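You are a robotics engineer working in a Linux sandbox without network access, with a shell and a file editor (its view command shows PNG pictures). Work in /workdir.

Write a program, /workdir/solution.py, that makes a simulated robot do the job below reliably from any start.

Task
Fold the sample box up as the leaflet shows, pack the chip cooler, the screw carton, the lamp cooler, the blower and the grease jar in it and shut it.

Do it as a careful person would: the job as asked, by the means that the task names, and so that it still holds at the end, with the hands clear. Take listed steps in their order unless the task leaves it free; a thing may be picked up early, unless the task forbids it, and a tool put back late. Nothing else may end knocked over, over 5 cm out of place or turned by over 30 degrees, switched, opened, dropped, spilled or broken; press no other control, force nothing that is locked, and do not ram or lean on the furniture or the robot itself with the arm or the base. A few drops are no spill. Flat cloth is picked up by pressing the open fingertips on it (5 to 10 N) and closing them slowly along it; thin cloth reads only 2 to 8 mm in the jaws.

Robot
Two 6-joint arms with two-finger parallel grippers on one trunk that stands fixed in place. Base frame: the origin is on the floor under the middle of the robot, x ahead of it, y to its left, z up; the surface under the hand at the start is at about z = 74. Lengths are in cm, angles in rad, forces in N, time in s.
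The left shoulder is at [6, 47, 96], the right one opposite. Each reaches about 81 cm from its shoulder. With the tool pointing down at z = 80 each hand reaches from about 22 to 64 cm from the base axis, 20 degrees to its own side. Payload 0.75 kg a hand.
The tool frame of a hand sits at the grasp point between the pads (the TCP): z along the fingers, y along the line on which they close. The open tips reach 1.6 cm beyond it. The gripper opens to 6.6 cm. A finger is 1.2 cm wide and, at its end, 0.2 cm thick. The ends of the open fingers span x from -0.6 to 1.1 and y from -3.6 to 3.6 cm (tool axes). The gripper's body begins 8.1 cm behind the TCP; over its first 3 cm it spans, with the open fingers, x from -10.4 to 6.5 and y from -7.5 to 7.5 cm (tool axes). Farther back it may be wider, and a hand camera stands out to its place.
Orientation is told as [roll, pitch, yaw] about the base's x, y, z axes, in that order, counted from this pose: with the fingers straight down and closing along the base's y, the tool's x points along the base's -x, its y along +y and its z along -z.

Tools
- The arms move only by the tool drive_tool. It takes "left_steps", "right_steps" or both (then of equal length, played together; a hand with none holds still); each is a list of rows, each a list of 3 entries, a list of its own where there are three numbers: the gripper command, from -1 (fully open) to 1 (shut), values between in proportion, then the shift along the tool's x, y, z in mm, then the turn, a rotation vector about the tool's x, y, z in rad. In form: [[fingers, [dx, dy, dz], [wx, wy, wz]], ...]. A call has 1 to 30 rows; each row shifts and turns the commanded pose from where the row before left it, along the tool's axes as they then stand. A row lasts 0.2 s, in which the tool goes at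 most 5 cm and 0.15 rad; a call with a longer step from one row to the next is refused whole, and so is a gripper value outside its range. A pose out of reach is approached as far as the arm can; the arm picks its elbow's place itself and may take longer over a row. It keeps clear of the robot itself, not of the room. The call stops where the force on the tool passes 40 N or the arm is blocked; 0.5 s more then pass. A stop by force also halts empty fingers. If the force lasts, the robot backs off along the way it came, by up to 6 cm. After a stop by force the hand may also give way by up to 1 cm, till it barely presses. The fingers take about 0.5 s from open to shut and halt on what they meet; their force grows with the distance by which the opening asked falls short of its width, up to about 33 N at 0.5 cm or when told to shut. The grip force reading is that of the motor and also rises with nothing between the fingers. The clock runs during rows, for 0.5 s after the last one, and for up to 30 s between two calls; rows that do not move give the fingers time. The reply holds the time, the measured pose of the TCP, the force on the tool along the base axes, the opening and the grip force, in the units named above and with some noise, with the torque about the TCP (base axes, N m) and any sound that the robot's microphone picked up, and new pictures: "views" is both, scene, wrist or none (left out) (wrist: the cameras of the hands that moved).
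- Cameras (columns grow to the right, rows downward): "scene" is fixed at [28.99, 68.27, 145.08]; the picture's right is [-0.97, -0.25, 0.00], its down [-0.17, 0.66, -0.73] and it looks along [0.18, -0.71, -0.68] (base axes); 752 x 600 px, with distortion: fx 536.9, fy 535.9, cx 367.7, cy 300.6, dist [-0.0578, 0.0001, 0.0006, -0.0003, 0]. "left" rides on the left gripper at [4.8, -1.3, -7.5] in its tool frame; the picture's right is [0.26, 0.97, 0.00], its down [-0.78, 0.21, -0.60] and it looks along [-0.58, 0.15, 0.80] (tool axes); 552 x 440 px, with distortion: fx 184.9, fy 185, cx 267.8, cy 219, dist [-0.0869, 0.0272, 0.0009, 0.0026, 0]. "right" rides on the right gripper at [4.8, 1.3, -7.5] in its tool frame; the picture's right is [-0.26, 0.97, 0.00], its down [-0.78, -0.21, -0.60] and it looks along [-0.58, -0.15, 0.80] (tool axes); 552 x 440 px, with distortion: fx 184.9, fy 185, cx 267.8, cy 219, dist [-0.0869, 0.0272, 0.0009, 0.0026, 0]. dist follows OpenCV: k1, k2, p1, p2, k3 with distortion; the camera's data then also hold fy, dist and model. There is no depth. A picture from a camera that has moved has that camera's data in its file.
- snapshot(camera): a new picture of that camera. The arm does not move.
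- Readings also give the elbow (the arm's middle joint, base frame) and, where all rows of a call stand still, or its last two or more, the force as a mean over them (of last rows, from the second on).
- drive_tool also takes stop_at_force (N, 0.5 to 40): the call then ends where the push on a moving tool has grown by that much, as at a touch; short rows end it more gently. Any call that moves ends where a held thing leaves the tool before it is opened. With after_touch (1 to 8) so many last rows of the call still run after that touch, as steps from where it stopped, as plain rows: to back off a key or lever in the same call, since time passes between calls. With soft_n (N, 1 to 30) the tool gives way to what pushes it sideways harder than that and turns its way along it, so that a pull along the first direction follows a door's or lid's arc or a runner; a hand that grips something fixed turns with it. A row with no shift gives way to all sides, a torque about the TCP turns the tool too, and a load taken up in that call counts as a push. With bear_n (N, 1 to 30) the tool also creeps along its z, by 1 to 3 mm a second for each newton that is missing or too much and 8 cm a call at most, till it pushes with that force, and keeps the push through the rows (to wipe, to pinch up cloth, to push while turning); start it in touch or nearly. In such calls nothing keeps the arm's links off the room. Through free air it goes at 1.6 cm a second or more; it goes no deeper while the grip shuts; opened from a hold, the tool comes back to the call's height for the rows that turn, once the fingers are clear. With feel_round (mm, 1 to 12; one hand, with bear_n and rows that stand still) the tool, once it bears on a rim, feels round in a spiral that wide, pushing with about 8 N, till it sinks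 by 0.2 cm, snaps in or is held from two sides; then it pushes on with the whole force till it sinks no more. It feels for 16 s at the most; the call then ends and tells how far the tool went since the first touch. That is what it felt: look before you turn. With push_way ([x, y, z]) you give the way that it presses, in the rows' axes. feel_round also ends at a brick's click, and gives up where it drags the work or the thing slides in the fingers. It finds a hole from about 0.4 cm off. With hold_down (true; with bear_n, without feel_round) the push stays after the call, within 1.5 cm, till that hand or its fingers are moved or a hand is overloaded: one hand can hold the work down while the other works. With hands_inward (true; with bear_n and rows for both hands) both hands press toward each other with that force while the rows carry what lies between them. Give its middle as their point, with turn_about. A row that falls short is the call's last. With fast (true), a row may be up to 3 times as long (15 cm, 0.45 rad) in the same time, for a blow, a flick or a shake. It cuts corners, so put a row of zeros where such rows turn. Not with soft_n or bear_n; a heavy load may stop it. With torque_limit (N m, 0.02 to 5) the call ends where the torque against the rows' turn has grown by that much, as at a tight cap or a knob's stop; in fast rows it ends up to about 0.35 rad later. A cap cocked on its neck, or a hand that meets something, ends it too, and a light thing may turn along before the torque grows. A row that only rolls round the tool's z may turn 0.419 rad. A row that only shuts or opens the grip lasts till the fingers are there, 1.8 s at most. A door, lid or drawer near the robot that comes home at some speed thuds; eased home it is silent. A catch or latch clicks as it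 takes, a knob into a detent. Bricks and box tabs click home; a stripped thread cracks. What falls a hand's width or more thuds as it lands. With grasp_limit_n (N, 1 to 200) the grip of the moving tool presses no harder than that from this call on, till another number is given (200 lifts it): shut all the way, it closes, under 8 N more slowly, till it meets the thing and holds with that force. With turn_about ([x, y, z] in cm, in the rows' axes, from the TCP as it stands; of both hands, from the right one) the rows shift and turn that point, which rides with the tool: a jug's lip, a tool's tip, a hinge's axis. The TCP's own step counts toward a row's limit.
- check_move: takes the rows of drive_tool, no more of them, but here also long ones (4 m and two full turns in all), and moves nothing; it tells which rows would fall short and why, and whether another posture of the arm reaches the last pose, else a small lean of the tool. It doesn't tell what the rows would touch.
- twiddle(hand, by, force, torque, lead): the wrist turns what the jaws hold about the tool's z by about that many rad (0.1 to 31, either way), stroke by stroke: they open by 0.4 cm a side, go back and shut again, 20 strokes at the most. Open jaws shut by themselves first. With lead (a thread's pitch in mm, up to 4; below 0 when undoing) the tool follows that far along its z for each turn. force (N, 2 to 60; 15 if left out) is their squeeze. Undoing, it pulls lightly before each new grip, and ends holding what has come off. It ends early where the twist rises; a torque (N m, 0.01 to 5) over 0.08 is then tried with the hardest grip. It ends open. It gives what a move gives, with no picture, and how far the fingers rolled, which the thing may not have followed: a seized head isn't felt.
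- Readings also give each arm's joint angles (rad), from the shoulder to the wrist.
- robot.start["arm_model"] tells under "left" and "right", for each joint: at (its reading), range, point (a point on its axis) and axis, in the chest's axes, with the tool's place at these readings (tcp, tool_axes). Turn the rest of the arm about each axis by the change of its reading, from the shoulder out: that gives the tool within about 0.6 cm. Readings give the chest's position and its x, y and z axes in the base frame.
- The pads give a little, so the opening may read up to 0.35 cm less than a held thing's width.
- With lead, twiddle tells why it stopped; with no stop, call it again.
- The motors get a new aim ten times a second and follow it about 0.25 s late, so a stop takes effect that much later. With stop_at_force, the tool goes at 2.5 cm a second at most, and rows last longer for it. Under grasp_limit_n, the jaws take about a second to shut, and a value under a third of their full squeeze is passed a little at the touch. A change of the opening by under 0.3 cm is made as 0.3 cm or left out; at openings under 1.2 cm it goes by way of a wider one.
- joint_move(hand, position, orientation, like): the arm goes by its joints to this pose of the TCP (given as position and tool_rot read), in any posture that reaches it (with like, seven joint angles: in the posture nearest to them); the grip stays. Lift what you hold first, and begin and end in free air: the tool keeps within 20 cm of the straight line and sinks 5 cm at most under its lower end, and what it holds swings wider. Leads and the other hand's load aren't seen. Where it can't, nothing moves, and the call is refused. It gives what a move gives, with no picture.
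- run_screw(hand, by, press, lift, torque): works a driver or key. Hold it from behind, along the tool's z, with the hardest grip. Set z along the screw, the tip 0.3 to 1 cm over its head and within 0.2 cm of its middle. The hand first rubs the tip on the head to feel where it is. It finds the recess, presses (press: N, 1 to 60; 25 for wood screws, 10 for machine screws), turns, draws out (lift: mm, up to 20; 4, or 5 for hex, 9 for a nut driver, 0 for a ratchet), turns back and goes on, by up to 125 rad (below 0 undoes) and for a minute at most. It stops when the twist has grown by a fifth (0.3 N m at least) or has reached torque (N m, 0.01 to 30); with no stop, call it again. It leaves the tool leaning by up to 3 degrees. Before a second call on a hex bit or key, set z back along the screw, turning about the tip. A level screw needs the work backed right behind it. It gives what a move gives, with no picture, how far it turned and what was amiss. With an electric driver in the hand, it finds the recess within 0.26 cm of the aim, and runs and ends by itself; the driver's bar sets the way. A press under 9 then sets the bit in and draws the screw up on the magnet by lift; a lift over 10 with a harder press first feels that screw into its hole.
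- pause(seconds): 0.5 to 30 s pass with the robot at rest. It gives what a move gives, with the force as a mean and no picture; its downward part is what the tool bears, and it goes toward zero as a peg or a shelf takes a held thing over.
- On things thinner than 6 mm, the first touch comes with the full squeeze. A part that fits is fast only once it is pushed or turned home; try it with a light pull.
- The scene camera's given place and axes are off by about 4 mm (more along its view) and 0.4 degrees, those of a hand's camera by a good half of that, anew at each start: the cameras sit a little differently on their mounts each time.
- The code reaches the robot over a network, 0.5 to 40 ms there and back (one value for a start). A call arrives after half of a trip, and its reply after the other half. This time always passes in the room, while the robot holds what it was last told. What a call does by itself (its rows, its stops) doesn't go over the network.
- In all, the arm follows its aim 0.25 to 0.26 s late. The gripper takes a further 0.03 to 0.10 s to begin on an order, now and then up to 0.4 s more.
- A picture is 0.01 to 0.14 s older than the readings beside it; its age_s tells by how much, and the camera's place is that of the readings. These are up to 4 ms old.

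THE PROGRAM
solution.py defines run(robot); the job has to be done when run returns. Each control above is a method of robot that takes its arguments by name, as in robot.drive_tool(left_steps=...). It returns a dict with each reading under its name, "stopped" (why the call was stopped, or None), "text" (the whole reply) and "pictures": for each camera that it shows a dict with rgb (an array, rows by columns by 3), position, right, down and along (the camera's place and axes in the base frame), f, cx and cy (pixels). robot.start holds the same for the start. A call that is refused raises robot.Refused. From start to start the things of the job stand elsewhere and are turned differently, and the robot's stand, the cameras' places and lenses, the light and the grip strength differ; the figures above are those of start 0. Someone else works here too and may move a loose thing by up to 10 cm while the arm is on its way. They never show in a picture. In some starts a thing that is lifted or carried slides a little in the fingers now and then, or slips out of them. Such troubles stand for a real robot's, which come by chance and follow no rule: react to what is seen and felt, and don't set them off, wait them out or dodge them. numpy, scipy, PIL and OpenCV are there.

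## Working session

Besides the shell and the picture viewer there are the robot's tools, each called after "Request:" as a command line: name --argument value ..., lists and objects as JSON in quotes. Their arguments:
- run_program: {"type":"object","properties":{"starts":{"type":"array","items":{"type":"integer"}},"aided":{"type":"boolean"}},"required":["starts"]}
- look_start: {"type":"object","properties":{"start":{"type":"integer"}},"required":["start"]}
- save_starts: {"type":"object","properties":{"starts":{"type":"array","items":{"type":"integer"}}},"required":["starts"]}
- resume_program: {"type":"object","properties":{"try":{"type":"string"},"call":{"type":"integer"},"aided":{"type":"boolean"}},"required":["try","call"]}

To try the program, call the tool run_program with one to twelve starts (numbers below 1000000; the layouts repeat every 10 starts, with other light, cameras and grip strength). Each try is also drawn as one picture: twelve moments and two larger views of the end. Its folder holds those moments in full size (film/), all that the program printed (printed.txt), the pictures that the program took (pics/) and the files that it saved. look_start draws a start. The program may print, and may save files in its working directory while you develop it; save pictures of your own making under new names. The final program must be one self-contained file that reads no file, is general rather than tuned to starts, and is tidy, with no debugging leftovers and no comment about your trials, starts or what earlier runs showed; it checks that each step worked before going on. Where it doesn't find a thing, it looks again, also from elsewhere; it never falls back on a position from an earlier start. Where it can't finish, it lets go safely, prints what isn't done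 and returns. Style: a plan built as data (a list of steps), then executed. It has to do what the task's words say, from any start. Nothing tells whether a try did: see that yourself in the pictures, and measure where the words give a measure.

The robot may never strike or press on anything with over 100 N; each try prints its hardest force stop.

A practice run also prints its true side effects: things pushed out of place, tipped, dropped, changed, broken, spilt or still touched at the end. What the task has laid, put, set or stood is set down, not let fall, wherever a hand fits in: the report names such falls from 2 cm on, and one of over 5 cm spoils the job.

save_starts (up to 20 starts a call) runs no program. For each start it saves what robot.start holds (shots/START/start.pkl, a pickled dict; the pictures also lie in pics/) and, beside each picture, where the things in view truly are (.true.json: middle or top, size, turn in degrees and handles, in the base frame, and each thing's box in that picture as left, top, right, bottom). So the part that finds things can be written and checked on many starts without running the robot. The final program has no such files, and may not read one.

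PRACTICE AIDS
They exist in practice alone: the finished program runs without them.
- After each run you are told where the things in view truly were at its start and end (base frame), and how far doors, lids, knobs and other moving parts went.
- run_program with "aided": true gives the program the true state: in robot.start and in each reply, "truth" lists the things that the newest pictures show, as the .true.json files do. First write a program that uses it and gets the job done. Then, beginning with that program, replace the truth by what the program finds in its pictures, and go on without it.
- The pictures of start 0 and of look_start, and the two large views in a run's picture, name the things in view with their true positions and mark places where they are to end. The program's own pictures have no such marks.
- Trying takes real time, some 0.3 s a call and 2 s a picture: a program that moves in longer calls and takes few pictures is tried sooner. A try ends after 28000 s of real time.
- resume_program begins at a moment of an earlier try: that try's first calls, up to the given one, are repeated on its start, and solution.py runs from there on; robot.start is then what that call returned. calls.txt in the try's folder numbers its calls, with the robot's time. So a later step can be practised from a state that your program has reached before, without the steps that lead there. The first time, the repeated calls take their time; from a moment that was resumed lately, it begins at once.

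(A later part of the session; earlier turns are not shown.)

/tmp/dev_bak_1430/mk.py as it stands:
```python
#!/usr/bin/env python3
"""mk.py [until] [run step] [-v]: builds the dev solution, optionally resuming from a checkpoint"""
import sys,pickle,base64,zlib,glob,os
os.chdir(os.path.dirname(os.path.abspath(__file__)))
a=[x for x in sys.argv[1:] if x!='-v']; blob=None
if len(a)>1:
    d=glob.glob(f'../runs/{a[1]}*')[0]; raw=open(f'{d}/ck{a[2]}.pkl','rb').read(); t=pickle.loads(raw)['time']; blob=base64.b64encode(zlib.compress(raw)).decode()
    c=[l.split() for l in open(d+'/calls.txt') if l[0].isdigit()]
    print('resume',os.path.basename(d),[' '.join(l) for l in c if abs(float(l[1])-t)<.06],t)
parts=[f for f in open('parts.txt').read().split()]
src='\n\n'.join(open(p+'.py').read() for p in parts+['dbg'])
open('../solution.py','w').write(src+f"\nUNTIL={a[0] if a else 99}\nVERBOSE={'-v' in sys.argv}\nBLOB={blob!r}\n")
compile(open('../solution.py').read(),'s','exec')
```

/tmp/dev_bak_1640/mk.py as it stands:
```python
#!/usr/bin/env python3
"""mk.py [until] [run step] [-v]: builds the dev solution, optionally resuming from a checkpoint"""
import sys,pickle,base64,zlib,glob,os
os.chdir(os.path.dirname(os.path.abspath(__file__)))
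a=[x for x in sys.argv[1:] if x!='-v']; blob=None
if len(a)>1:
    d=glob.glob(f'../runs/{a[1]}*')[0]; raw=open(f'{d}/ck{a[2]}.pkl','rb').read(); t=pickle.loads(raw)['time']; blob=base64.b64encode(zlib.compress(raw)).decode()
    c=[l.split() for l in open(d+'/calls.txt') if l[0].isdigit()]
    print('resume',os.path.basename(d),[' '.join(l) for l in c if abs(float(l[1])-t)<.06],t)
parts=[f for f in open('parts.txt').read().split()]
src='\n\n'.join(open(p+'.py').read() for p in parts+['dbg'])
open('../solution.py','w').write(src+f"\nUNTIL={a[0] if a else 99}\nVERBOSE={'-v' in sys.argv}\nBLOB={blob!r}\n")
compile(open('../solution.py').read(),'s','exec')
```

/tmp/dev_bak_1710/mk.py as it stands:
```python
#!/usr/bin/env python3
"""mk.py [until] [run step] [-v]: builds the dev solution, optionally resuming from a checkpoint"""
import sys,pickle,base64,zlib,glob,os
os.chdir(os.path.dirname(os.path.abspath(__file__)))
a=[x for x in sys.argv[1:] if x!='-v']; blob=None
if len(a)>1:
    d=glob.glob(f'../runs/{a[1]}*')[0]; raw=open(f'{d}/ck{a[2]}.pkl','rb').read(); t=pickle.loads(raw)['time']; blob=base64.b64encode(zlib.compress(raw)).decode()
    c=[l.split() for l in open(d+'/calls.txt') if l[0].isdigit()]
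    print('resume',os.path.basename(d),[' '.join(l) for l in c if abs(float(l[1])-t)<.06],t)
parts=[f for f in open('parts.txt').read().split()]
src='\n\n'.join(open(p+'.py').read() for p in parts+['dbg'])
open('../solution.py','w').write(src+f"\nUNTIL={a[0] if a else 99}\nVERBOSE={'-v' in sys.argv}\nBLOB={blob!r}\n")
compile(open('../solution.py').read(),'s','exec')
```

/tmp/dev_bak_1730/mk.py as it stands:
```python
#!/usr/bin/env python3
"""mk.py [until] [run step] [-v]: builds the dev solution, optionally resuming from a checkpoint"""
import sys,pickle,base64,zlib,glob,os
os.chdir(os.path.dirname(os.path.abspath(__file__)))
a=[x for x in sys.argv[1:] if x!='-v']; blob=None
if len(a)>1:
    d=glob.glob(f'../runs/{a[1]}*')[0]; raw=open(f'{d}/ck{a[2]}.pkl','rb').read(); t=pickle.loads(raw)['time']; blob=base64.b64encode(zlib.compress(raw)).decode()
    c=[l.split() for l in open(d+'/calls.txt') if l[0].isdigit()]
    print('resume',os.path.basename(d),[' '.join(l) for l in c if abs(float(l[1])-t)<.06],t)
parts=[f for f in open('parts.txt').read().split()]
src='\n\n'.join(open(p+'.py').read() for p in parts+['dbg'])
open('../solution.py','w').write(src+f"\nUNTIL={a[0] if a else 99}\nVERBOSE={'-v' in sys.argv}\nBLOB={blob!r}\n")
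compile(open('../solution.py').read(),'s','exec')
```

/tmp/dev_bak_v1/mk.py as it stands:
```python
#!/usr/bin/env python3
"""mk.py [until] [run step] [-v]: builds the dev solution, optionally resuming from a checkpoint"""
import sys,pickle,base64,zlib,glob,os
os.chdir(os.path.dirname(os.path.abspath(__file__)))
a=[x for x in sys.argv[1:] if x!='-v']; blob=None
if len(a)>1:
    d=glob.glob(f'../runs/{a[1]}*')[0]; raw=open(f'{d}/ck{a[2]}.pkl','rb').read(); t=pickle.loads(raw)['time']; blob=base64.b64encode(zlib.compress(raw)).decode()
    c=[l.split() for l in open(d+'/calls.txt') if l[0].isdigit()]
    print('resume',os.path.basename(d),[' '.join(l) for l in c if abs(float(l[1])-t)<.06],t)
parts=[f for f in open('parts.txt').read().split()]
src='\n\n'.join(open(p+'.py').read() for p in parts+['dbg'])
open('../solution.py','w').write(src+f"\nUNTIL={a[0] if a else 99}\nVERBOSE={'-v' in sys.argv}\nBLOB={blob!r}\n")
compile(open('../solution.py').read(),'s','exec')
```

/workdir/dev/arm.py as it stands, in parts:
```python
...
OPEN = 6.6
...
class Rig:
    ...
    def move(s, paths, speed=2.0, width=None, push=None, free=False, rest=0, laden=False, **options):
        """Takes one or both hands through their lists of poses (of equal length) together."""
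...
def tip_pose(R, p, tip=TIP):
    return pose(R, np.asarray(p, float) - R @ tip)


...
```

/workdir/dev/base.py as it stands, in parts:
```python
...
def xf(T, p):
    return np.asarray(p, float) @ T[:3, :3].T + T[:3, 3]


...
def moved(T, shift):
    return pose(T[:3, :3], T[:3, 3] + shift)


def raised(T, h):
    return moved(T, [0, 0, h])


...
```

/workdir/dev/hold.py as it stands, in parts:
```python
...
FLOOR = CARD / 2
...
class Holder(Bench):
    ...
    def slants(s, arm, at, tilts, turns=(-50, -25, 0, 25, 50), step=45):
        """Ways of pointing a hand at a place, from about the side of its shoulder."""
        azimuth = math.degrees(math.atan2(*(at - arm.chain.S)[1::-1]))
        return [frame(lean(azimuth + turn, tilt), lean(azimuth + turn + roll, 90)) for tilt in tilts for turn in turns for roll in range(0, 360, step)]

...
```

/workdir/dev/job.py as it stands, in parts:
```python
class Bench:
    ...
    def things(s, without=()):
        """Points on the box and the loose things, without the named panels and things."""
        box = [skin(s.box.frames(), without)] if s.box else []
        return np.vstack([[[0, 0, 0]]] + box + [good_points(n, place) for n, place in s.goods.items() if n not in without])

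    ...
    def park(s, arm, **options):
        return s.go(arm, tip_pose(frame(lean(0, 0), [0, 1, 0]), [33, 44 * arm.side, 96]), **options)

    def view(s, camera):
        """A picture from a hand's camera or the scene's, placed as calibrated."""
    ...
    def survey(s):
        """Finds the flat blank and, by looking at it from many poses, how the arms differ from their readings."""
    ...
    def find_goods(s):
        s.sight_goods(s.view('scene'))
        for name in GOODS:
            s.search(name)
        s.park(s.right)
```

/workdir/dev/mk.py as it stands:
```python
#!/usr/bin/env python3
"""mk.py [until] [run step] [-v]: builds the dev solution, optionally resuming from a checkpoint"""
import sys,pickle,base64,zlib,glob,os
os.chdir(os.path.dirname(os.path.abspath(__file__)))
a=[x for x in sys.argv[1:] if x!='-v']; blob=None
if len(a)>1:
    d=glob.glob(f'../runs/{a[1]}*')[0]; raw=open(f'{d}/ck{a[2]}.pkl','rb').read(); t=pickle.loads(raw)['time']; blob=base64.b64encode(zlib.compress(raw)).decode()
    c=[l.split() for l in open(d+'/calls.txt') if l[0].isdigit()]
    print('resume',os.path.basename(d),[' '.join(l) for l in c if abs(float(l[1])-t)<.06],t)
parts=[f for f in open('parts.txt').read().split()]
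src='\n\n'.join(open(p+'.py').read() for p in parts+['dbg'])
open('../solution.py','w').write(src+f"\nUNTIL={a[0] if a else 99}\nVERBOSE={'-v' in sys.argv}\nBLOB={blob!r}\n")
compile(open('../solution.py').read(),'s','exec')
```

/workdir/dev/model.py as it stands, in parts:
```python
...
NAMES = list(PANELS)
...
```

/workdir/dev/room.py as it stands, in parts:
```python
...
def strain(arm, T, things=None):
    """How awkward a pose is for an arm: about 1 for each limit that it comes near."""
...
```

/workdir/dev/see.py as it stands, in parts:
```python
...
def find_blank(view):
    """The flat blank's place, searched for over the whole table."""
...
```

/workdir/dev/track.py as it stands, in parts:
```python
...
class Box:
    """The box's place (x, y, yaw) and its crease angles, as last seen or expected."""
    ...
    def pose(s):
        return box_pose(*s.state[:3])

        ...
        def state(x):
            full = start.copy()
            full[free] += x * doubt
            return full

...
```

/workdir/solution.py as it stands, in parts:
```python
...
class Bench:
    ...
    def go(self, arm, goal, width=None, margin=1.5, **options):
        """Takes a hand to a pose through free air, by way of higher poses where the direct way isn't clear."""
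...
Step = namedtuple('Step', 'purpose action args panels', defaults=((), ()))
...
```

```bash
cd /workdir/runs; sed -n '/== 3 /,/== 5 /p' 129_start402/notes.txt | grep -vE ' (down|in|edge) l ' | cut -c1-150; echo; tail -4 129_start405/notes.txt | cut -c1-170; grep SETBACK 129_start405/notes.txt; echo; for d in $(ls -d 1[01][0-9]_start* 120_start* 2>/dev/null); do [ -f $d/notes.txt ] && grep -q '== 2 crease_far' $d/notes.txt && echo -n "${d##*start}:$(grep -c ' stance ' $d/notes.txt) "; done; echo
```

```text
239 == 3 draw_blank
239 draw right (9.75, -17.5) -1.9 73.6
245 look#0 288 0.95 [48.9  4.2 16.8]  | d[ 0.2  0.2 -0.2] 
249 held r tip[ 11.4 -17.    0.2] err[0.1 0.5 0. ] gap0.0 g25.6 F[5. 5. 7.]  [48.7  4.  17. ] 
251 drawn r tip[  8.  -17.6   0.3] err[ 0.2 -0.1  0.4] gap0.0 g26.0 F[17. 12. -4.]  [47.5  3.9 14. ] 
253 look#1 386 0.91 [47.7  4.1 13.6]  | d[0.2 0.2 0.6] 
258 draw right (9.75, -17.5) -5.6 72.0
263 look#2 402 0.97 [47.7  4.2 13.6]  | d[0.2 0.3 0.6] 
267 held r tip[ 11.5 -17.3   0.2] err[0.1 0.2 0. ] gap0.0 g26.2 F[3. 3. 7.]  [47.5  3.9 13. ] 
269 drawn r tip[  7.9 -17.7   0.3] err[ 0.2 -0.2  0.5] gap0.0 g26.0 F[15. 11. -4.]  [46.3  4.  10. ] 
271 look#3 392 0.92 [46.4  4.3 10.3]  | d[0.2 0.2 0.3] 
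276 == 4 crease_far (41, 9, -22)
276 stance (3, -1) 2.0
285 look#4 458 0.86 [46.4  4.2 10.2]  | d[0.2 0.1 0.2] 
289 held r tip[11.5 -6.9  0.4] err[-0.1  0.1 -0.1] gap0.0 g25.3 F[-11.  -8.  19.]  [46.2  4.1 10. ] 
289 look#5 378 1.00 [46.3  4.2 10.1]  | d[0.1 0.1 0.1] 
297 lifted l tip[-11.7   3.3   5.4] err[-0.   0.3 -0.2] gap6.6 g1.3 F[ -3. -14.  -5.] o16/75.45 n3 f9 F2 K3 [46.4  4.1 10. ] 
298 wedged l tip[-11.6   3.3   5.8] err[-0.6  0.3 -0.4] gap6.6 g0.7 F[-11.  -5.  -6.] o21/75.44 n5 f9 F2 K3 [46.4  4.1 10. ] 
300 scooped l tip[-9.1  2.9 10.3] err[-0.  -0.1  0.1] gap6.58 g0.1 F[  5. -15.  -6.] o15/75.46  [46.2  4.  10. ] 
302 pinch l tip[-10.2   3.1  10.5] err[0.  0.1 0.1] gap0.0 g25.7 F[  5. -15.  -6.] o17/75.45  [46.2  4.  10. ] 
305 look#6 442 1.00 [46.4  4.2 10. ] n1 | d[0.2 0.2 0. ] 
305 stance (1.5, -1) 2.1
307 look#7 405 1.00 [46.4  4.2 10. ] n1 | d[0.2 0.2 0. ] 
314 lifted l tip[-11.7   1.8   5.3] err[-0.1  0.3 -0.3] gap6.6 g0.0 F[ -4. -11.  -5.] o17/75.43 n3 f9 F2 K3 [46.4  4.1 10. ] 
316 wedged l tip[-11.6   1.9   5.8] err[-0.6  0.4 -0.3] gap6.6 g0.4 F[-11.  -4.  -6.] o21/75.43 n5 f10 F2 K3 [46.5  4.2 10. ] 
317 scooped l tip[-9.1  1.4 10.4] err[-0.  -0.1  0.1] gap6.6 g0.1 F[  6. -16.  -5.] o18/75.43  [46.3  4.  10. ] 
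320 pinch l tip[-10.2   1.6  10.5] err[-0.   0.1  0.1] gap0.0 g25.9 F[  6. -13.  -6.] o18/75.43  [46.3  4.  10. ] 
323 look#8 440 1.00 [46.5  4.2  9.8] n2 | d[ 0.2  0.2 -0.2] 
323 stance (3, -1) 2.0
325 look#9 429 1.00 [46.4  4.2  9.8] n1 | d[ 0.1  0.2 -0.2] 
332 lifted l tip[-11.7   3.4   5.3] err[-0.1  0.4 -0.3] gap6.6 g0.2 F[ -2. -14.  -4.] o16/75.43 n3 f9 F2 K3 [46.5  4.1  9. ] 
334 wedged l tip[-11.6   3.4   5.7] err[-0.6  0.4 -0.4] gap6.6 g0.0 F[ -8. -11.  -4.] o22/75.42 n5 f9 F2 K3 [46.5  4.1  9. ] 
335 scooped l tip[-9.1  2.9 10.3] err[-0.  -0.1  0.1] gap6.6 g0.0 F[  6. -15.  -6.] o21/75.42  [46.4  4.  10. ] 
338 pinch l tip[-10.3   3.   10.5] err[-0.1  0.   0.1] gap0.0 g25.4 F[  6. -14.  -6.] o20/75.42  [46.4  4.  10. ] 
341 look#10 397 1.00 [46.5  4.2  9.6]  | d[ 0.1  0.2 -0.4] 
341 stance (1.5, -1) 2.1
342 look#11 362 1.00 [46.5  4.2  9.6] n1 | d[ 0.1  0.2 -0.4] 
350 lifted l tip[-11.7   1.7   5.5] err[-0.1  0.2 -0.2] gap6.6 g1.5 F[ -2. -13.  -4.] o17/75.43 n3 f9 F2 K3 [46.6  4.1  9. ] 
352 wedged l tip[-11.6   1.7   5.8] err[-0.6  0.2 -0.3] gap6.6 g0.6 F[-10.  -6.  -5.] o22/75.41 n5 f10 F2 K3 [46.6  4.1  9. ] 
353 scooped l tip[-9.2  1.5 10.3] err[-0.1  0.   0.1] gap6.56 g0.0 F[  6. -15.  -5.] o20/75.43 n1 [46.4  4.1  9. ] 
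356 pinch l tip[-10.3   1.6  10.4] err[-0.1  0.1  0. ] gap0.0 g25.8 F[  7. -14.  -6.] o18/75.43 n1 [46.4  4.1  9. ] 
359 look#12 372 1.00 [46.6  4.2  9.4] n3 | d[0.2 0.1 0.4] n1
359 stance (3, -1) 2.0
360 look#13 358 1.00 [46.6  4.2  9.5] n3 | d[0.2 0.1 0.5] n1
368 lifted l tip[-11.7   3.2   5.4] err[-0.   0.2 -0.2] gap6.6 g0.2 F[ -2. -14.  -6.] o16/75.44 n3 f9 F2 K3 [46.6  4.1  9. ] 
369 wedged l tip[-11.6   3.2   6. ] err[-0.6  0.2 -0.1] gap6.6 g0.5 F[ -6. -15.  -4.] o18/75.43 n5 f10 F2 K3 [46.6  4.1  9. ] 
371 scooped l tip[-9.5  2.9 10.1] err[-0.4 -0.1 -0.1] gap6.6 g0.4 F[  6. -14.  -7.] o20/75.47 n5 f20 F3 K5 [47.1  4.2  9. ] 
373 pinch l tip[-9.8  3.  10.3] err[ 0.4  0.  -0.1] gap0.2 g32.6 F[ 10. -14.  -4.] o22/75.47 n20 f25 F3 K6 [47.4  4.2 10. ] 
378 look#14 365 0.67 [46.6  4.4  9.8] n73 f8 | d[ 0.1  0.7 -0.2] n72 f10
384 look#15 478 0.80 [ 40.8   8.9 -21.6] n73 f9 | d[0.2 0.  0.4] n73 f10
388 held r tip[11.7 -6.9  0.4] err[ 0.2  0.1 -0. ] gap0.0 g25.8 F[ 7.  6. 18.] n73 [ 40.5   8.9 -22. ] 
399 tipped l tip[-1.2  2.1 20.1] err[-0.4 -0.9  0.2] gap0.18 g32.8 F[-12.   8.   3.] o20/75.31 n28 f54 fF4 F3 K8 [ 44.7   6.7 -17. ] 
405 look#16 474 0.81 [ 41.2   8.7 -21.4] n73 f29 | d[ 0.3  0.1 -0.4] n73 f29 fF1 F2 K-2
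409 == 5 turn_side near

698 ODD drive_tool {'right hand out of reach, approached as far as the arm can': 'row 2 (row 2: the arm would meet the other arm; short by 0.8 cm and 0.0 rad)'}
700 SETBACK a hand was stopped on its way
702 ODD drive_tool {'left hand out of reach, approached as far as the arm can': 'row 1 (row 1: the arm would meet the other arm; short by 2.3 cm and 0.017 rad)'}
711 END n26 | ch[-14.8 -30.    1.1] sc[-11.5 -41.5   1. ] la[ -4.6 -29.5   1.1] bl[  4.8 -34.2   0.9] gr[ -9.  -35.    1.3]
528 SETBACK the flat box could not be lifted off the table
618 SETBACK a hand was stopped on its way
662 SETBACK a hand was stopped on its way
700 SETBACK a hand was stopped on its way

1:1 2:2 4:1 5:2 7:2 8:2 10:1 13:1 16:2 19:3 20:1 23:1 26:2 29:3 30:1 31:1 32:2 33:1 34:1 35:3 36:2 37:2 38:2 39:2 35:3 15:4 34:1 35:2 5:2 13:1 15:2 19:2 25:2 29:2 3:1 39:2 9:2 106:2 109:2 115:2 118:2 122:2 127:2 139:2 140:1 142:2 41:1 
```

```bash
cd /workdir/dev; cat > exp.py <<'E'
TARGETS={(41.3,3.5,4):22,(42,3.9,13):26,(45.5,3.9,0):22,(47.7,5.3,-3):9,(46,6.7,-11):8,(43.2,5.6,6):22,(44.3,5.5,-1):17,(43.1,4.1,-23):0,(41.3,7,-9):15,(42.6,2.2,-15):0}
def rearrange(s):
    s.survey(); s.find_goods()
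    goal=TARGETS[min(TARGETS,key=lambda k:np.abs(np.array(k)-s.box.state[:3]).sum())]
    for it in range(10):
        if s.box.state[2]>goal-2: break
        d=min(3.0,(goal-s.box.state[2])/1.6); arm=s.right
        a=xf(s.box.pose,[-9.75-1.4,-17.5,-FLOOR]); way=s.box.pose[:3,0]
        c,R=min(((strain(arm,tip_pose(R,a),s.things(NAMES))+strain(arm,tip_pose(R,a+way*d))+3*(1+R[2,2])+6*max(0,R[:,2]@way+0.1),R) for R in s.slants(arm,a,(0,15,30),(0,25,50,75,100))),key=lambda o:o[0])
        T=tip_pose(R,a)
        s.go(arm,raised(T,5),width=0); s.rig.move({arm:raised(T,1)}); s.rig.move({arm:T},speed=0.5,push={arm:[0,0,-3]})
        s.rig.move({arm:moved(T,way*(d+1.3))},speed=0.6,rest=1,laden=True); s.rig.move({arm:raised(arm.aim,6)},push={arm:[0,0,0]}); s.park(arm,width=OPEN)
        s.box=Box(find_blank(s.view('scene')))
    print('blank now at',np.round(s.box.state[:3],1),'for yaw',goal,'after',it)
    for a in (s.left,s.right): a.offsets,a.shift,a.mount=np.zeros(6),np.zeros(3),np.eye(4)
    s.box=s.scene=None; s.goods={}
PLAN=[Step('x',rearrange)]+PLAN
E
echo "$(cat parts.main) exp" > parts.txt; ./mk.py 6; cp parts.main parts.txt
```

```text
(no output)
```

Request:
run_program --starts '[410,411,412,413,415,416,417]' --aided true

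```text
start 410: the program ran to its end; ended at 423 s after 201 calls; force stops 0; side effects: none; picture: runs/130_start410/film.png
truly, at the start (base frame, cm): sample box middle [41.3, 3.5, 74.1], turned 4.0 degrees; chip cooler middle [34.8, -24.4, 75.2], turned -83.0 degrees; sample box inside top [41.3, 3.7, 74.3], turned 4.0 degrees; screw carton middle [39.9, -33.1, 75.1], turned -101.0 degrees; lamp cooler middle [47.6, -24.3, 75.2], turned -84.0 degrees; blower middle [55.8, -20.5, 75.0], turned -103.0 degrees; grease jar middle [53.2, -37.1, 75.4], turned -64.0 degrees; sample box left side middle [28.6, 2.6, 74.1], turned to 0.0 degrees (shut 90.0, open 0.0); sample box front wall middle [42.1, -7.7, 74.1], turned to -0.0 degrees (shut 90.0, open 0.0); sample box left front ear middle [29.4, -8.6, 74.1], turned to -0.0 degrees (shut 90.0, open 0.0); sample box back wall middle [40.6, 14.7, 74.1], turned to -0.0 degrees (shut 90.0, open 0.0); sample box left back ear middle [27.9, 13.8, 74.1], turned to 0.0 degrees (shut 90.0, open 0.0); sample box wall top middle [42.3, -10.6, 74.1], turned to -0.0 degrees (shut 90.0, open 0.0); sample box inner wall middle [42.5, -13.4, 74.1], turned to -0.0 degrees (shut 90.0, open 0.0); sample box right side middle [54.0, 4.4, 74.1], turned to 0.0 degrees (shut 90.0, open 0.0); sample box right front ear middle [54.8, -6.9, 74.1], turned to -0.0 degrees (shut 90.0, open 0.0)
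truly, at the end (base frame, cm): sample box middle [39.3, 21.2, 74.2], turned 3.0 degrees; chip cooler middle [34.8, -24.4, 75.2], turned -83.0 degrees; sample box inside top [39.3, 21.4, 74.3], turned 3.0 degrees; screw carton middle [39.9, -33.1, 75.1], turned -101.0 degrees; lamp cooler middle [47.6, -24.3, 75.2], turned -84.0 degrees; blower middle [55.8, -20.5, 75.0], turned -103.0 degrees; grease jar middle [53.2, -37.1, 75.4], turned -64.0 degrees; sample box left side middle [28.8, 20.8, 76.7], turned to 83.4 degrees (shut 90.0, open 0.0); sample box left back ear middle [28.3, 31.9, 76.7], turned to -1.0 degrees (shut 90.0, open 0.0); sample box left front ear middle [29.3, 9.5, 76.7], turned to -1.1 degrees (shut 90.0, open 0.0); sample box back wall middle [38.8, 32.4, 74.2], turned to -0.0 degrees (shut 90.0, open 0.0); sample box front wall middle [39.8, 10.0, 74.2], turned to 0.5 degrees (shut 90.0, open 0.0); sample box left lid wing middle [26.6, 42.9, 74.2], turned to 0.0 degrees (shut 90.0, open 0.0); sample box wall top middle [39.9, 7.1, 74.2], turned to 0.1 degrees (shut 90.0, open 0.0); sample box lid middle [38.3, 43.1, 74.1], turned to 0.0 degrees (shut 90.0, open 0.0); sample box inner wall middle [40.0, 4.3, 74.2], turned to 0.0 degrees (shut 90.0, open 0.0)
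truly, parts that move: sample box left side turns from 90 (shut) to 0 (open) degrees: 0 at the start, 0 to 140 on the way, 83.4 at the end; sample box front wall turns from 90 (shut) to 0 (open) degrees: -0 at the start, -0 to 3.1 on the way, 0.5 at the end; sample box left front ear turns from 90 (shut) to 0 (open) degrees: -0 at the start, -8.2 to -0 on the way, -1.1 at the end; sample box back wall turns from 90 (shut) to 0 (open) degrees: -0 at the start, -1.8 to 7.5 on the way, -0 at the end; sample box left back ear turns from 90 (shut) to 0 (open) degrees: 0 at the start, -8.5 to 0 on the way, -1 at the end; sample box wall top turns from 90 (shut) to 0 (open) degrees: -0 at the start, -0 to 0.2 on the way, 0.1 at the end; sample box inner wall turns from 90 (shut) to 0 (open) degrees: -0 at the start, -0 to -0 on the way, 0 at the end; sample box right side turns from 90 (shut) to 0 (open) degrees: 0 at the start, 0 to 52.7 on the way, 28.2 at the end
blank now at [47.3  6.4 21.5] for yaw 22 after 4

start 411: the program ran to its end; ended at 436 s after 212 calls; force stops 2, the hardest at 40 N; side effects: none; picture: runs/130_start411/film.png
truly, at the start (base frame, cm): sample box middle [42.0, 3.9, 74.1], turned 13.0 degrees; chip cooler middle [36.5, -21.9, 75.2], turned -65.0 degrees; sample box inside top [42.0, 4.0, 74.3], turned 13.0 degrees; screw carton middle [42.6, -34.2, 75.1], turned -107.0 degrees; lamp cooler middle [46.3, -25.4, 75.2], turned -98.0 degrees; blower middle [60.3, -19.6, 75.0], turned -125.0 degrees; grease jar middle [57.0, -35.9, 75.4], turned -105.0 degrees; sample box left side middle [29.6, 1.0, 74.1], turned to 0.0 degrees (shut 90.0, open 0.0); sample box left front ear middle [32.1, -9.9, 74.1], turned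 to -0.0 degrees (shut 90.0, open 0.0); sample box left back ear middle [27.1, 11.9, 74.1], turned to 0.0 degrees (shut 90.0, open 0.0); sample box front wall middle [44.5, -7.1, 74.1], turned to -0.0 degrees (shut 90.0, open 0.0); sample box back wall middle [39.5, 14.8, 74.1], turned to -0.0 degrees (shut 90.0, open 0.0); sample box wall top middle [45.2, -9.9, 74.1], turned to -0.0 degrees (shut 90.0, open 0.0); sample box inner wall middle [45.8, -12.6, 74.1], turned to -0.0 degrees (shut 90.0, open 0.0); sample box left lid wing middle [25.6, 23.0, 74.1], turned to 0.0 degrees (shut 90.0, open 0.0); sample box right side middle [54.4, 6.7, 74.1], turned to 0.0 degrees (shut 90.0, open 0.0)
truly, at the end (base frame, cm): sample box middle [38.9, 21.3, 74.2], turned 3.0 degrees; chip cooler middle [36.5, -21.9, 75.2], turned -65.0 degrees; sample box inside top [38.9, 21.4, 74.3], turned 3.0 degrees; screw carton middle [42.6, -34.2, 75.1], turned -107.0 degrees; lamp cooler middle [46.3, -25.4, 75.2], turned -98.0 degrees; blower middle [60.3, -19.6, 75.0], turned -125.0 degrees; grease jar middle [57.0, -35.9, 75.4], turned -105.0 degrees; sample box left side middle [28.5, 20.8, 76.7], turned to 83.7 degrees (shut 90.0, open 0.0); sample box left front ear middle [29.0, 9.6, 76.7], turned to -1.1 degrees (shut 90.0, open 0.0); sample box left back ear middle [27.9, 32.0, 76.7], turned to -1.0 degrees (shut 90.0, open 0.0); sample box front wall middle [39.4, 10.1, 74.2], turned to 0.8 degrees (shut 90.0, open 0.0); sample box back wall middle [38.4, 32.5, 74.2], turned to 0.0 degrees (shut 90.0, open 0.0); sample box wall top middle [39.6, 7.2, 74.2], turned to 0.2 degrees (shut 90.0, open 0.0); sample box inner wall middle [39.7, 4.3, 74.3], turned to 0.0 degrees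 (shut 90.0, open 0.0); sample box left lid wing middle [26.2, 43.0, 74.2], turned to 0.0 degrees (shut 90.0, open 0.0); sample box right side middle [51.3, 21.9, 75.4], turned to 28.1 degrees (shut 90.0, open 0.0)
truly, parts that move: sample box left side turns from 90 (shut) to 0 (open) degrees: 0 at the start, 0 to 140.5 on the way, 83.7 at the end; sample box left front ear turns from 90 (shut) to 0 (open) degrees: -0 at the start, -9.3 to -0 on the way, -1.1 at the end; sample box left back ear turns from 90 (shut) to 0 (open) degrees: 0 at the start, -9.5 to 0 on the way, -1 at the end; sample box front wall turns from 90 (shut) to 0 (open) degrees: -0 at the start, -0 to 3.5 on the way, 0.8 at the end; sample box back wall turns from 90 (shut) to 0 (open) degrees: -0 at the start, -1.8 to 8.7 on the way, 0 at the end; sample box wall top turns from 90 (shut) to 0 (open) degrees: -0 at the start, -0 to 0.2 on the way, 0.2 at the end; sample box inner wall turns from 90 (shut) to 0 (open) degrees: -0 at the start, -0 to -0 on the way, 0 at the end; sample box left lid wing turns from 90 (shut) to 0 (open) degrees: 0 at the start, 0 to 0 on the way, 0 at the end
blank now at [46.2  6.6 25.9] for yaw 26 after 5

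start 412: the program ran to its end; ended at 451 s after 225 calls; force stops 0; side effects: none; picture: runs/130_start412/film.png
truly, at the start (base frame, cm): sample box middle [45.5, 3.9, 74.1], turned 0.0 degrees; chip cooler middle [34.9, -27.6, 75.2], turned -71.0 degrees; sample box inside top [45.5, 4.0, 74.3], turned 0.0 degrees; screw carton middle [46.1, -31.2, 75.1], turned -122.0 degrees; lamp cooler middle [48.9, -22.2, 75.2], turned -76.0 degrees; blower middle [59.6, -18.5, 75.0], turned -126.0 degrees; grease jar middle [57.7, -33.8, 75.4], turned -109.0 degrees; sample box left side middle [32.8, 3.9, 74.1], turned to 0.0 degrees (shut 90.0, open 0.0); sample box left back ear middle [32.9, 15.1, 74.1], turned to 0.0 degrees (shut 90.0, open 0.0); sample box left front ear middle [32.8, -7.4, 74.1], turned to -0.0 degrees (shut 90.0, open 0.0); sample box back wall middle [45.6, 15.1, 74.1], turned to -0.0 degrees (shut 90.0, open 0.0); sample box front wall middle [45.5, -7.4, 74.1], turned to -0.0 degrees (shut 90.0, open 0.0); sample box inner wall middle [45.5, -13.1, 74.1], turned to -0.0 degrees (shut 90.0, open 0.0); sample box wall top middle [45.5, -10.3, 74.1], turned to -0.0 degrees (shut 90.0, open 0.0); sample box left lid wing middle [33.9, 26.1, 74.1], turned to 0.0 degrees (shut 90.0, open 0.0); sample box lid middle [45.6, 25.8, 74.1], turned to 0.0 degrees (shut 90.0, open 0.0)
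truly, at the end (base frame, cm): sample box middle [38.7, 21.5, 74.2], turned 3.0 degrees; chip cooler middle [34.9, -27.6, 75.2], turned -71.0 degrees; sample box inside top [38.7, 21.7, 74.3], turned 3.0 degrees; screw carton middle [46.1, -31.2, 75.1], turned -122.0 degrees; lamp cooler middle [48.9, -22.2, 75.2], turned -76.0 degrees; blower middle [59.6, -18.5, 75.0], turned -126.0 degrees; grease jar middle [57.7, -33.8, 75.4], turned -109.0 degrees; sample box left side middle [28.3, 21.1, 76.7], turned to 83.9 degrees (shut 90.0, open 0.0); sample box left back ear middle [27.7, 32.2, 76.7], turned to -1.1 degrees (shut 90.0, open 0.0); sample box left front ear middle [28.7, 9.8, 76.7], turned to -1.1 degrees (shut 90.0, open 0.0); sample box back wall middle [38.2, 32.8, 74.2], turned to -0.1 degrees (shut 90.0, open 0.0); sample box front wall middle [39.2, 10.3, 74.2], turned to 0.6 degrees (shut 90.0, open 0.0); sample box left lid wing middle [26.0, 43.3, 74.2], turned to 0.0 degrees (shut 90.0, open 0.0); sample box wall top middle [39.3, 7.4, 74.2], turned to 0.2 degrees (shut 90.0, open 0.0); sample box lid middle [37.7, 43.5, 74.1], turned to 0.1 degrees (shut 90.0, open 0.0); sample box inner wall middle [39.4, 4.6, 74.2], turned to 0.0 degrees (shut 90.0, open 0.0)
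truly, parts that move: sample box left side turns from 90 (shut) to 0 (open) degrees: 0 at the start, 0 to 140.8 on the way, 83.9 at the end; sample box left back ear turns from 90 (shut) to 0 (open) degrees: 0 at the start, -10.1 to 0 on the way, -1.1 at the end; sample box left front ear turns from 90 (shut) to 0 (open) degrees: -0 at the start, -9.9 to -0 on the way, -1.1 at the end; sample box back wall turns from 90 (shut) to 0 (open) degrees: -0 at the start, -1.8 to 6.8 on the way, -0.1 at the end; sample box front wall turns from 90 (shut) to 0 (open) degrees: -0 at the start, -0 to 3.1 on the way, 0.6 at the end; sample box inner wall turns from 90 (shut) to 0 (open) degrees: -0 at the start, -0 to -0 on the way, 0 at the end; sample box wall top turns from 90 (shut) to 0 (open) degrees: -0 at the start, -0 to 0.2 on the way, 0.2 at the end; sample box left lid wing turns from 90 (shut) to 0 (open) degrees: 0 at the start, 0 to 0 on the way, 0 at the end
blank now at [51.4  7.2 20.9] for yaw 22 after 4

start 413: the program ran to its end; ended at 541 s after 278 calls; force stops 5, the hardest at 40 N; side effects: none; picture: runs/130_start413/film.png
truly, at the start (base frame, cm): sample box middle [43.2, 5.6, 74.1], turned 6.0 degrees; chip cooler middle [33.5, -22.9, 75.2], turned -62.0 degrees; sample box inside top [43.2, 5.8, 74.3], turned 6.0 degrees; screw carton middle [35.7, -34.8, 75.1], turned -73.0 degrees; lamp cooler middle [47.2, -22.1, 75.2], turned -85.0 degrees; blower middle [55.6, -20.0, 75.0], turned -75.0 degrees; grease jar middle [54.6, -37.5, 75.4], turned -120.0 degrees; sample box left side middle [30.6, 4.4, 74.1], turned to 0.0 degrees (shut 90.0, open 0.0); sample box left front ear middle [31.7, -6.8, 74.1], turned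 to -0.0 degrees (shut 90.0, open 0.0); sample box left back ear middle [29.5, 15.5, 74.1], turned to 0.0 degrees (shut 90.0, open 0.0); sample box inner wall middle [44.9, -11.3, 74.1], turned to -0.0 degrees (shut 90.0, open 0.0); sample box front wall middle [44.3, -5.6, 74.1], turned to -0.0 degrees (shut 90.0, open 0.0); sample box wall top middle [44.6, -8.5, 74.1], turned to -0.0 degrees (shut 90.0, open 0.0); sample box back wall middle [42.1, 16.8, 74.1], turned to -0.0 degrees (shut 90.0, open 0.0); sample box left lid wing middle [29.4, 26.6, 74.1], turned to 0.0 degrees (shut 90.0, open 0.0); sample box right side middle [55.9, 6.8, 74.1], turned to 0.0 degrees (shut 90.0, open 0.0)
truly, at the end (base frame, cm): sample box middle [38.6, 21.4, 74.2], turned 3.0 degrees; chip cooler middle [33.5, -22.9, 75.2], turned -62.0 degrees; sample box inside top [38.6, 21.6, 74.3], turned 3.0 degrees; screw carton middle [35.7, -34.8, 75.1], turned -73.0 degrees; lamp cooler middle [47.2, -22.1, 75.2], turned -85.0 degrees; blower middle [55.6, -20.0, 75.0], turned -75.0 degrees; grease jar middle [54.6, -37.5, 75.4], turned -120.0 degrees; sample box left side middle [28.1, 20.9, 76.7], turned to 83.2 degrees (shut 90.0, open 0.0); sample box left back ear middle [27.5, 32.0, 76.7], turned to -1.0 degrees (shut 90.0, open 0.0); sample box left front ear middle [28.6, 9.6, 76.7], turned to -0.9 degrees (shut 90.0, open 0.0); sample box back wall middle [38.0, 32.6, 74.2], turned to -0.1 degrees (shut 90.0, open 0.0); sample box front wall middle [39.1, 10.2, 74.2], turned to 0.6 degrees (shut 90.0, open 0.0); sample box wall top middle [39.3, 7.3, 74.2], turned to 0.2 degrees (shut 90.0, open 0.0); sample box inner wall middle [39.4, 4.5, 74.2], turned to 0.0 degrees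 (shut 90.0, open 0.0); sample box left lid wing middle [25.8, 43.0, 74.2], turned to 0.0 degrees (shut 90.0, open 0.0); sample box right side middle [51.0, 22.0, 75.4], turned to 27.8 degrees (shut 90.0, open 0.0)
truly, parts that move: sample box left side turns from 90 (shut) to 0 (open) degrees: 0 at the start, 0 to 139.8 on the way, 83.2 at the end; sample box left front ear turns from 90 (shut) to 0 (open) degrees: -0 at the start, -7.7 to 0.2 on the way, -0.9 at the end; sample box left back ear turns from 90 (shut) to 0 (open) degrees: 0 at the start, -7.9 to 0 on the way, -1 at the end; sample box inner wall turns from 90 (shut) to 0 (open) degrees: -0 at the start, -0 to -0 on the way, 0 at the end; sample box front wall turns from 90 (shut) to 0 (open) degrees: -0 at the start, -0 to 3.3 on the way, 0.6 at the end; sample box wall top turns from 90 (shut) to 0 (open) degrees: -0 at the start, -0 to 0.2 on the way, 0.2 at the end; sample box back wall turns from 90 (shut) to 0 (open) degrees: -0 at the start, -1.8 to 8.5 on the way, -0.1 at the end; sample box left lid wing turns from 90 (shut) to 0 (open) degrees: 0 at the start, 0 to 0 on the way, 0 at the end
blank now at [49.   8.4 20.6] for yaw 22 after 8

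start 415: the program ran to its end; ended at 481 s after 252 calls; force stops 2, the hardest at 40 N; side effects: none; picture: runs/130_start415/film.png
truly, at the start (base frame, cm): sample box middle [44.3, 5.5, 74.1], turned -1.0 degrees; chip cooler middle [40.8, -25.3, 75.2], turned -91.0 degrees; sample box inside top [44.3, 5.7, 74.3], turned -1.0 degrees; screw carton middle [49.3, -33.8, 75.1], turned -88.0 degrees; lamp cooler middle [49.5, -19.9, 75.2], turned -71.0 degrees; blower middle [60.0, -19.5, 75.0], turned -92.0 degrees; grease jar middle [48.3, -26.9, 75.4], turned -87.0 degrees; sample box left side middle [31.6, 5.6, 74.1], turned to 0.0 degrees (shut 90.0, open 0.0); sample box left front ear middle [31.5, -5.6, 74.1], turned to -0.0 degrees (shut 90.0, open 0.0); sample box left back ear middle [31.8, 16.8, 74.1], turned to 0.0 degrees (shut 90.0, open 0.0); sample box inner wall middle [44.1, -11.5, 74.1], turned to -0.0 degrees (shut 90.0, open 0.0); sample box front wall middle [44.2, -5.7, 74.1], turned to -0.0 degrees (shut 90.0, open 0.0); sample box back wall middle [44.5, 16.7, 74.1], turned to -0.0 degrees (shut 90.0, open 0.0); sample box wall top middle [44.2, -8.6, 74.1], turned to -0.0 degrees (shut 90.0, open 0.0); sample box left lid wing middle [32.9, 27.9, 74.1], turned to 0.0 degrees (shut 90.0, open 0.0); sample box lid middle [44.6, 27.4, 74.1], turned to 0.0 degrees (shut 90.0, open 0.0)
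truly, at the end (base frame, cm): sample box middle [38.5, 21.1, 74.2], turned 2.0 degrees; chip cooler middle [40.8, -25.3, 75.2], turned -91.0 degrees; sample box inside top [38.5, 21.3, 74.3], turned 2.0 degrees; screw carton middle [49.3, -33.8, 75.1], turned -88.0 degrees; lamp cooler middle [49.5, -19.9, 75.2], turned -71.0 degrees; blower middle [60.0, -19.5, 75.0], turned -92.0 degrees; grease jar middle [48.3, -26.9, 75.4], turned -87.0 degrees; sample box left side middle [28.1, 20.7, 76.7], turned to 83.8 degrees (shut 90.0, open 0.0); sample box left back ear middle [27.6, 31.9, 76.7], turned to -1.0 degrees (shut 90.0, open 0.0); sample box left front ear middle [28.5, 9.5, 76.7], turned to -1.0 degrees (shut 90.0, open 0.0); sample box back wall middle [38.0, 32.4, 74.2], turned to -0.0 degrees (shut 90.0, open 0.0); sample box front wall middle [39.0, 9.9, 74.2], turned to 0.8 degrees (shut 90.0, open 0.0); sample box wall top middle [39.1, 7.0, 74.2], turned to 0.1 degrees (shut 90.0, open 0.0); sample box left lid wing middle [25.9, 42.9, 74.2], turned to 0.0 degrees (shut 90.0, open 0.0); sample box inner wall middle [39.2, 4.2, 74.3], turned to 0.0 degrees (shut 90.0, open 0.0); sample box lid middle [37.6, 43.0, 74.1], turned to 0.0 degrees (shut 90.0, open 0.0)
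truly, parts that move: sample box left side turns from 90 (shut) to 0 (open) degrees: 0 at the start, 0 to 140.7 on the way, 83.8 at the end; sample box left front ear turns from 90 (shut) to 0 (open) degrees: -0 at the start, -9.7 to -0 on the way, -1 at the end; sample box left back ear turns from 90 (shut) to 0 (open) degrees: 0 at the start, -9.9 to 0 on the way, -1 at the end; sample box inner wall turns from 90 (shut) to 0 (open) degrees: -0 at the start, -0 to -0 on the way, 0 at the end; sample box front wall turns from 90 (shut) to 0 (open) degrees: -0 at the start, -0 to 3.3 on the way, 0.8 at the end; sample box back wall turns from 90 (shut) to 0 (open) degrees: -0 at the start, -1.7 to 7.7 on the way, -0 at the end; sample box wall top turns from 90 (shut) to 0 (open) degrees: -0 at the start, -0 to 0.1 on the way, 0.1 at the end; sample box left lid wing turns from 90 (shut) to 0 (open) degrees: 0 at the start, 0 to 0 on the way, 0 at the end
blank now at [50.7  8.6 18. ] for yaw 17 after 6

start 416: the program ran to its end; ended at 545 s after 294 calls; force stops 0; side effects: none; picture: runs/130_start416/film.png
truly, at the start (base frame, cm): sample box middle [46.0, 6.7, 74.1], turned -11.0 degrees; chip cooler middle [38.1, -25.0, 75.2], turned -96.0 degrees; sample box inside top [46.1, 6.9, 74.3], turned -11.0 degrees; screw carton middle [50.5, -34.7, 75.1], turned -117.0 degrees; lamp cooler middle [48.2, -24.3, 75.2], turned -84.0 degrees; blower middle [61.3, -17.0, 75.0], turned -97.0 degrees; grease jar middle [57.6, -36.2, 75.4], turned -120.0 degrees; sample box left side middle [33.6, 9.2, 74.1], turned to 0.0 degrees (shut 90.0, open 0.0); sample box left front ear middle [31.4, -1.8, 74.1], turned to -0.0 degrees (shut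 90.0, open 0.0); sample box front wall middle [43.8, -4.3, 74.1], turned to -0.0 degrees (shut 90.0, open 0.0); sample box wall top middle [43.3, -7.1, 74.1], turned to -0.0 degrees (shut 90.0, open 0.0); sample box inner wall middle [42.7, -9.9, 74.1], turned to -0.0 degrees (shut 90.0, open 0.0); sample box left back ear middle [35.8, 20.2, 74.1], turned to 0.0 degrees (shut 90.0, open 0.0); sample box back wall middle [48.3, 17.7, 74.1], turned to -0.0 degrees (shut 90.0, open 0.0); sample box right side middle [58.5, 4.2, 74.1], turned to 0.0 degrees (shut 90.0, open 0.0); sample box right front ear middle [56.3, -6.8, 74.1], turned to -0.0 degrees (shut 90.0, open 0.0)
truly, at the end (base frame, cm): sample box middle [38.7, 21.8, 74.2], turned 3.0 degrees; chip cooler middle [38.1, -25.0, 75.2], turned -96.0 degrees; sample box inside top [38.6, 22.0, 74.3], turned 3.0 degrees; screw carton middle [50.5, -34.7, 75.1], turned -117.0 degrees; lamp cooler middle [48.2, -24.3, 75.2], turned -84.0 degrees; blower middle [61.3, -17.0, 75.0], turned -97.0 degrees; grease jar middle [57.6, -36.2, 75.4], turned -120.0 degrees; sample box left side middle [28.2, 21.2, 76.7], turned to 83.5 degrees (shut 90.0, open 0.0); sample box left back ear middle [27.6, 32.4, 76.7], turned to -1.0 degrees (shut 90.0, open 0.0); sample box back wall middle [38.0, 33.0, 74.2], turned to -0.1 degrees (shut 90.0, open 0.0); sample box left front ear middle [28.8, 10.0, 76.7], turned to -1.1 degrees (shut 90.0, open 0.0); sample box left lid wing middle [25.8, 43.4, 74.2], turned to 0.0 degrees (shut 90.0, open 0.0); sample box front wall middle [39.3, 10.6, 74.2], turned to 0.7 degrees (shut 90.0, open 0.0); sample box lid middle [37.4, 43.7, 74.2], turned to 0.1 degrees (shut 90.0, open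 0.0); sample box wall top middle [39.4, 7.7, 74.2], turned to 0.2 degrees (shut 90.0, open 0.0); sample box right side middle [51.1, 22.5, 75.3], turned to 27.6 degrees (shut 90.0, open 0.0)
truly, parts that move: sample box left side turns from 90 (shut) to 0 (open) degrees: 0 at the start, 0 to 140.1 on the way, 83.5 at the end; sample box left front ear turns from 90 (shut) to 0 (open) degrees: -0 at the start, -8.5 to -0 on the way, -1.1 at the end; sample box front wall turns from 90 (shut) to 0 (open) degrees: -0 at the start, -0 to 3.6 on the way, 0.7 at the end; sample box wall top turns from 90 (shut) to 0 (open) degrees: -0 at the start, -0 to 0.3 on the way, 0.2 at the end; sample box inner wall turns from 90 (shut) to 0 (open) degrees: -0 at the start, -0 to -0 on the way, -0 at the end; sample box left back ear turns from 90 (shut) to 0 (open) degrees: 0 at the start, -8.7 to 0 on the way, -1 at the end; sample box back wall turns from 90 (shut) to 0 (open) degrees: -0 at the start, -1.8 to 6.8 on the way, -0.1 at the end; sample box right side turns from 90 (shut) to 0 (open) degrees: 0 at the start, 0 to 51.8 on the way, 27.6 at the end
blank now at [53.4  7.6  7.9] for yaw 8 after 4

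start 417: the program ran to its end; ended at 422 s after 215 calls; force stops 0; side effects: none; picture: runs/130_start417/film.png
truly, at the start (base frame, cm): sample box middle [47.7, 5.3, 74.1], turned -3.0 degrees; chip cooler middle [38.0, -20.7, 75.2], turned -107.0 degrees; sample box inside top [47.7, 5.5, 74.3], turned -3.0 degrees; screw carton middle [40.5, -32.7, 75.1], turned -101.0 degrees; lamp cooler middle [49.4, -21.7, 75.2], turned -74.0 degrees; blower middle [57.9, -20.9, 75.0], turned -125.0 degrees; grease jar middle [64.0, -30.4, 75.4], turned -112.0 degrees; sample box left side middle [35.0, 6.0, 74.1], turned to 0.0 degrees (shut 90.0, open 0.0); sample box left front ear middle [34.4, -5.2, 74.1], turned to -0.0 degrees (shut 90.0, open 0.0); sample box front wall middle [47.1, -5.9, 74.1], turned to -0.0 degrees (shut 90.0, open 0.0); sample box left back ear middle [35.6, 17.2, 74.1], turned to 0.0 degrees (shut 90.0, open 0.0); sample box wall top middle [46.9, -8.8, 74.1], turned to -0.0 degrees (shut 90.0, open 0.0); sample box inner wall middle [46.8, -11.6, 74.1], turned to -0.0 degrees (shut 90.0, open 0.0); sample box back wall middle [48.3, 16.5, 74.1], turned to -0.0 degrees (shut 90.0, open 0.0); sample box right side middle [60.4, 4.6, 74.1], turned to 0.0 degrees (shut 90.0, open 0.0); sample box left lid wing middle [37.3, 28.2, 74.1], turned to 0.0 degrees (shut 90.0, open 0.0)
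truly, at the end (base frame, cm): sample box middle [38.8, 21.4, 74.2], turned 3.0 degrees; chip cooler middle [38.0, -20.7, 75.2], turned -107.0 degrees; sample box inside top [38.7, 21.6, 74.3], turned 3.0 degrees; screw carton middle [40.5, -32.7, 75.1], turned -101.0 degrees; lamp cooler middle [49.4, -21.7, 75.2], turned -74.0 degrees; blower middle [57.9, -20.9, 75.0], turned -125.0 degrees; grease jar middle [64.0, -30.4, 75.4], turned -112.0 degrees; sample box left side middle [28.3, 21.0, 76.7], turned to 84.1 degrees (shut 90.0, open 0.0); sample box left back ear middle [27.8, 32.1, 76.7], turned to -1.0 degrees (shut 90.0, open 0.0); sample box left front ear middle [28.8, 9.7, 76.7], turned to -1.2 degrees (shut 90.0, open 0.0); sample box back wall middle [38.2, 32.7, 74.1], turned to -0.0 degrees (shut 90.0, open 0.0); sample box front wall middle [39.3, 10.2, 74.2], turned to 0.7 degrees (shut 90.0, open 0.0); sample box wall top middle [39.4, 7.3, 74.2], turned to 0.3 degrees (shut 90.0, open 0.0); sample box inner wall middle [39.5, 4.5, 74.3], turned to 0.0 degrees (shut 90.0, open 0.0); sample box left lid wing middle [26.1, 43.1, 74.2], turned to -0.0 degrees (shut 90.0, open 0.0); sample box right side middle [51.2, 22.0, 75.4], turned to 28.3 degrees (shut 90.0, open 0.0)
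truly, parts that move: sample box left side turns from 90 (shut) to 0 (open) degrees: 0 at the start, 0 to 141.2 on the way, 84.1 at the end; sample box left front ear turns from 90 (shut) to 0 (open) degrees: -0 at the start, -10.7 to 0.4 on the way, -1.2 at the end; sample box front wall turns from 90 (shut) to 0 (open) degrees: -0 at the start, -0 to 3.3 on the way, 0.7 at the end; sample box left back ear turns from 90 (shut) to 0 (open) degrees: 0 at the start, -10.9 to 0 on the way, -1 at the end; sample box wall top turns from 90 (shut) to 0 (open) degrees: -0 at the start, -0 to 0.3 on the way, 0.3 at the end; sample box inner wall turns from 90 (shut) to 0 (open) degrees: -0 at the start, -0 to -0 on the way, 0 at the end; sample box back wall turns from 90 (shut) to 0 (open) degrees: -0 at the start, -1.8 to 8.4 on the way, -0 at the end; sample box right side turns from 90 (shut) to 0 (open) degrees: 0 at the start, 0 to 52.9 on the way, 28.3 at the end
blank now at [52.   6.2  7.1] for yaw 9 after 2
```

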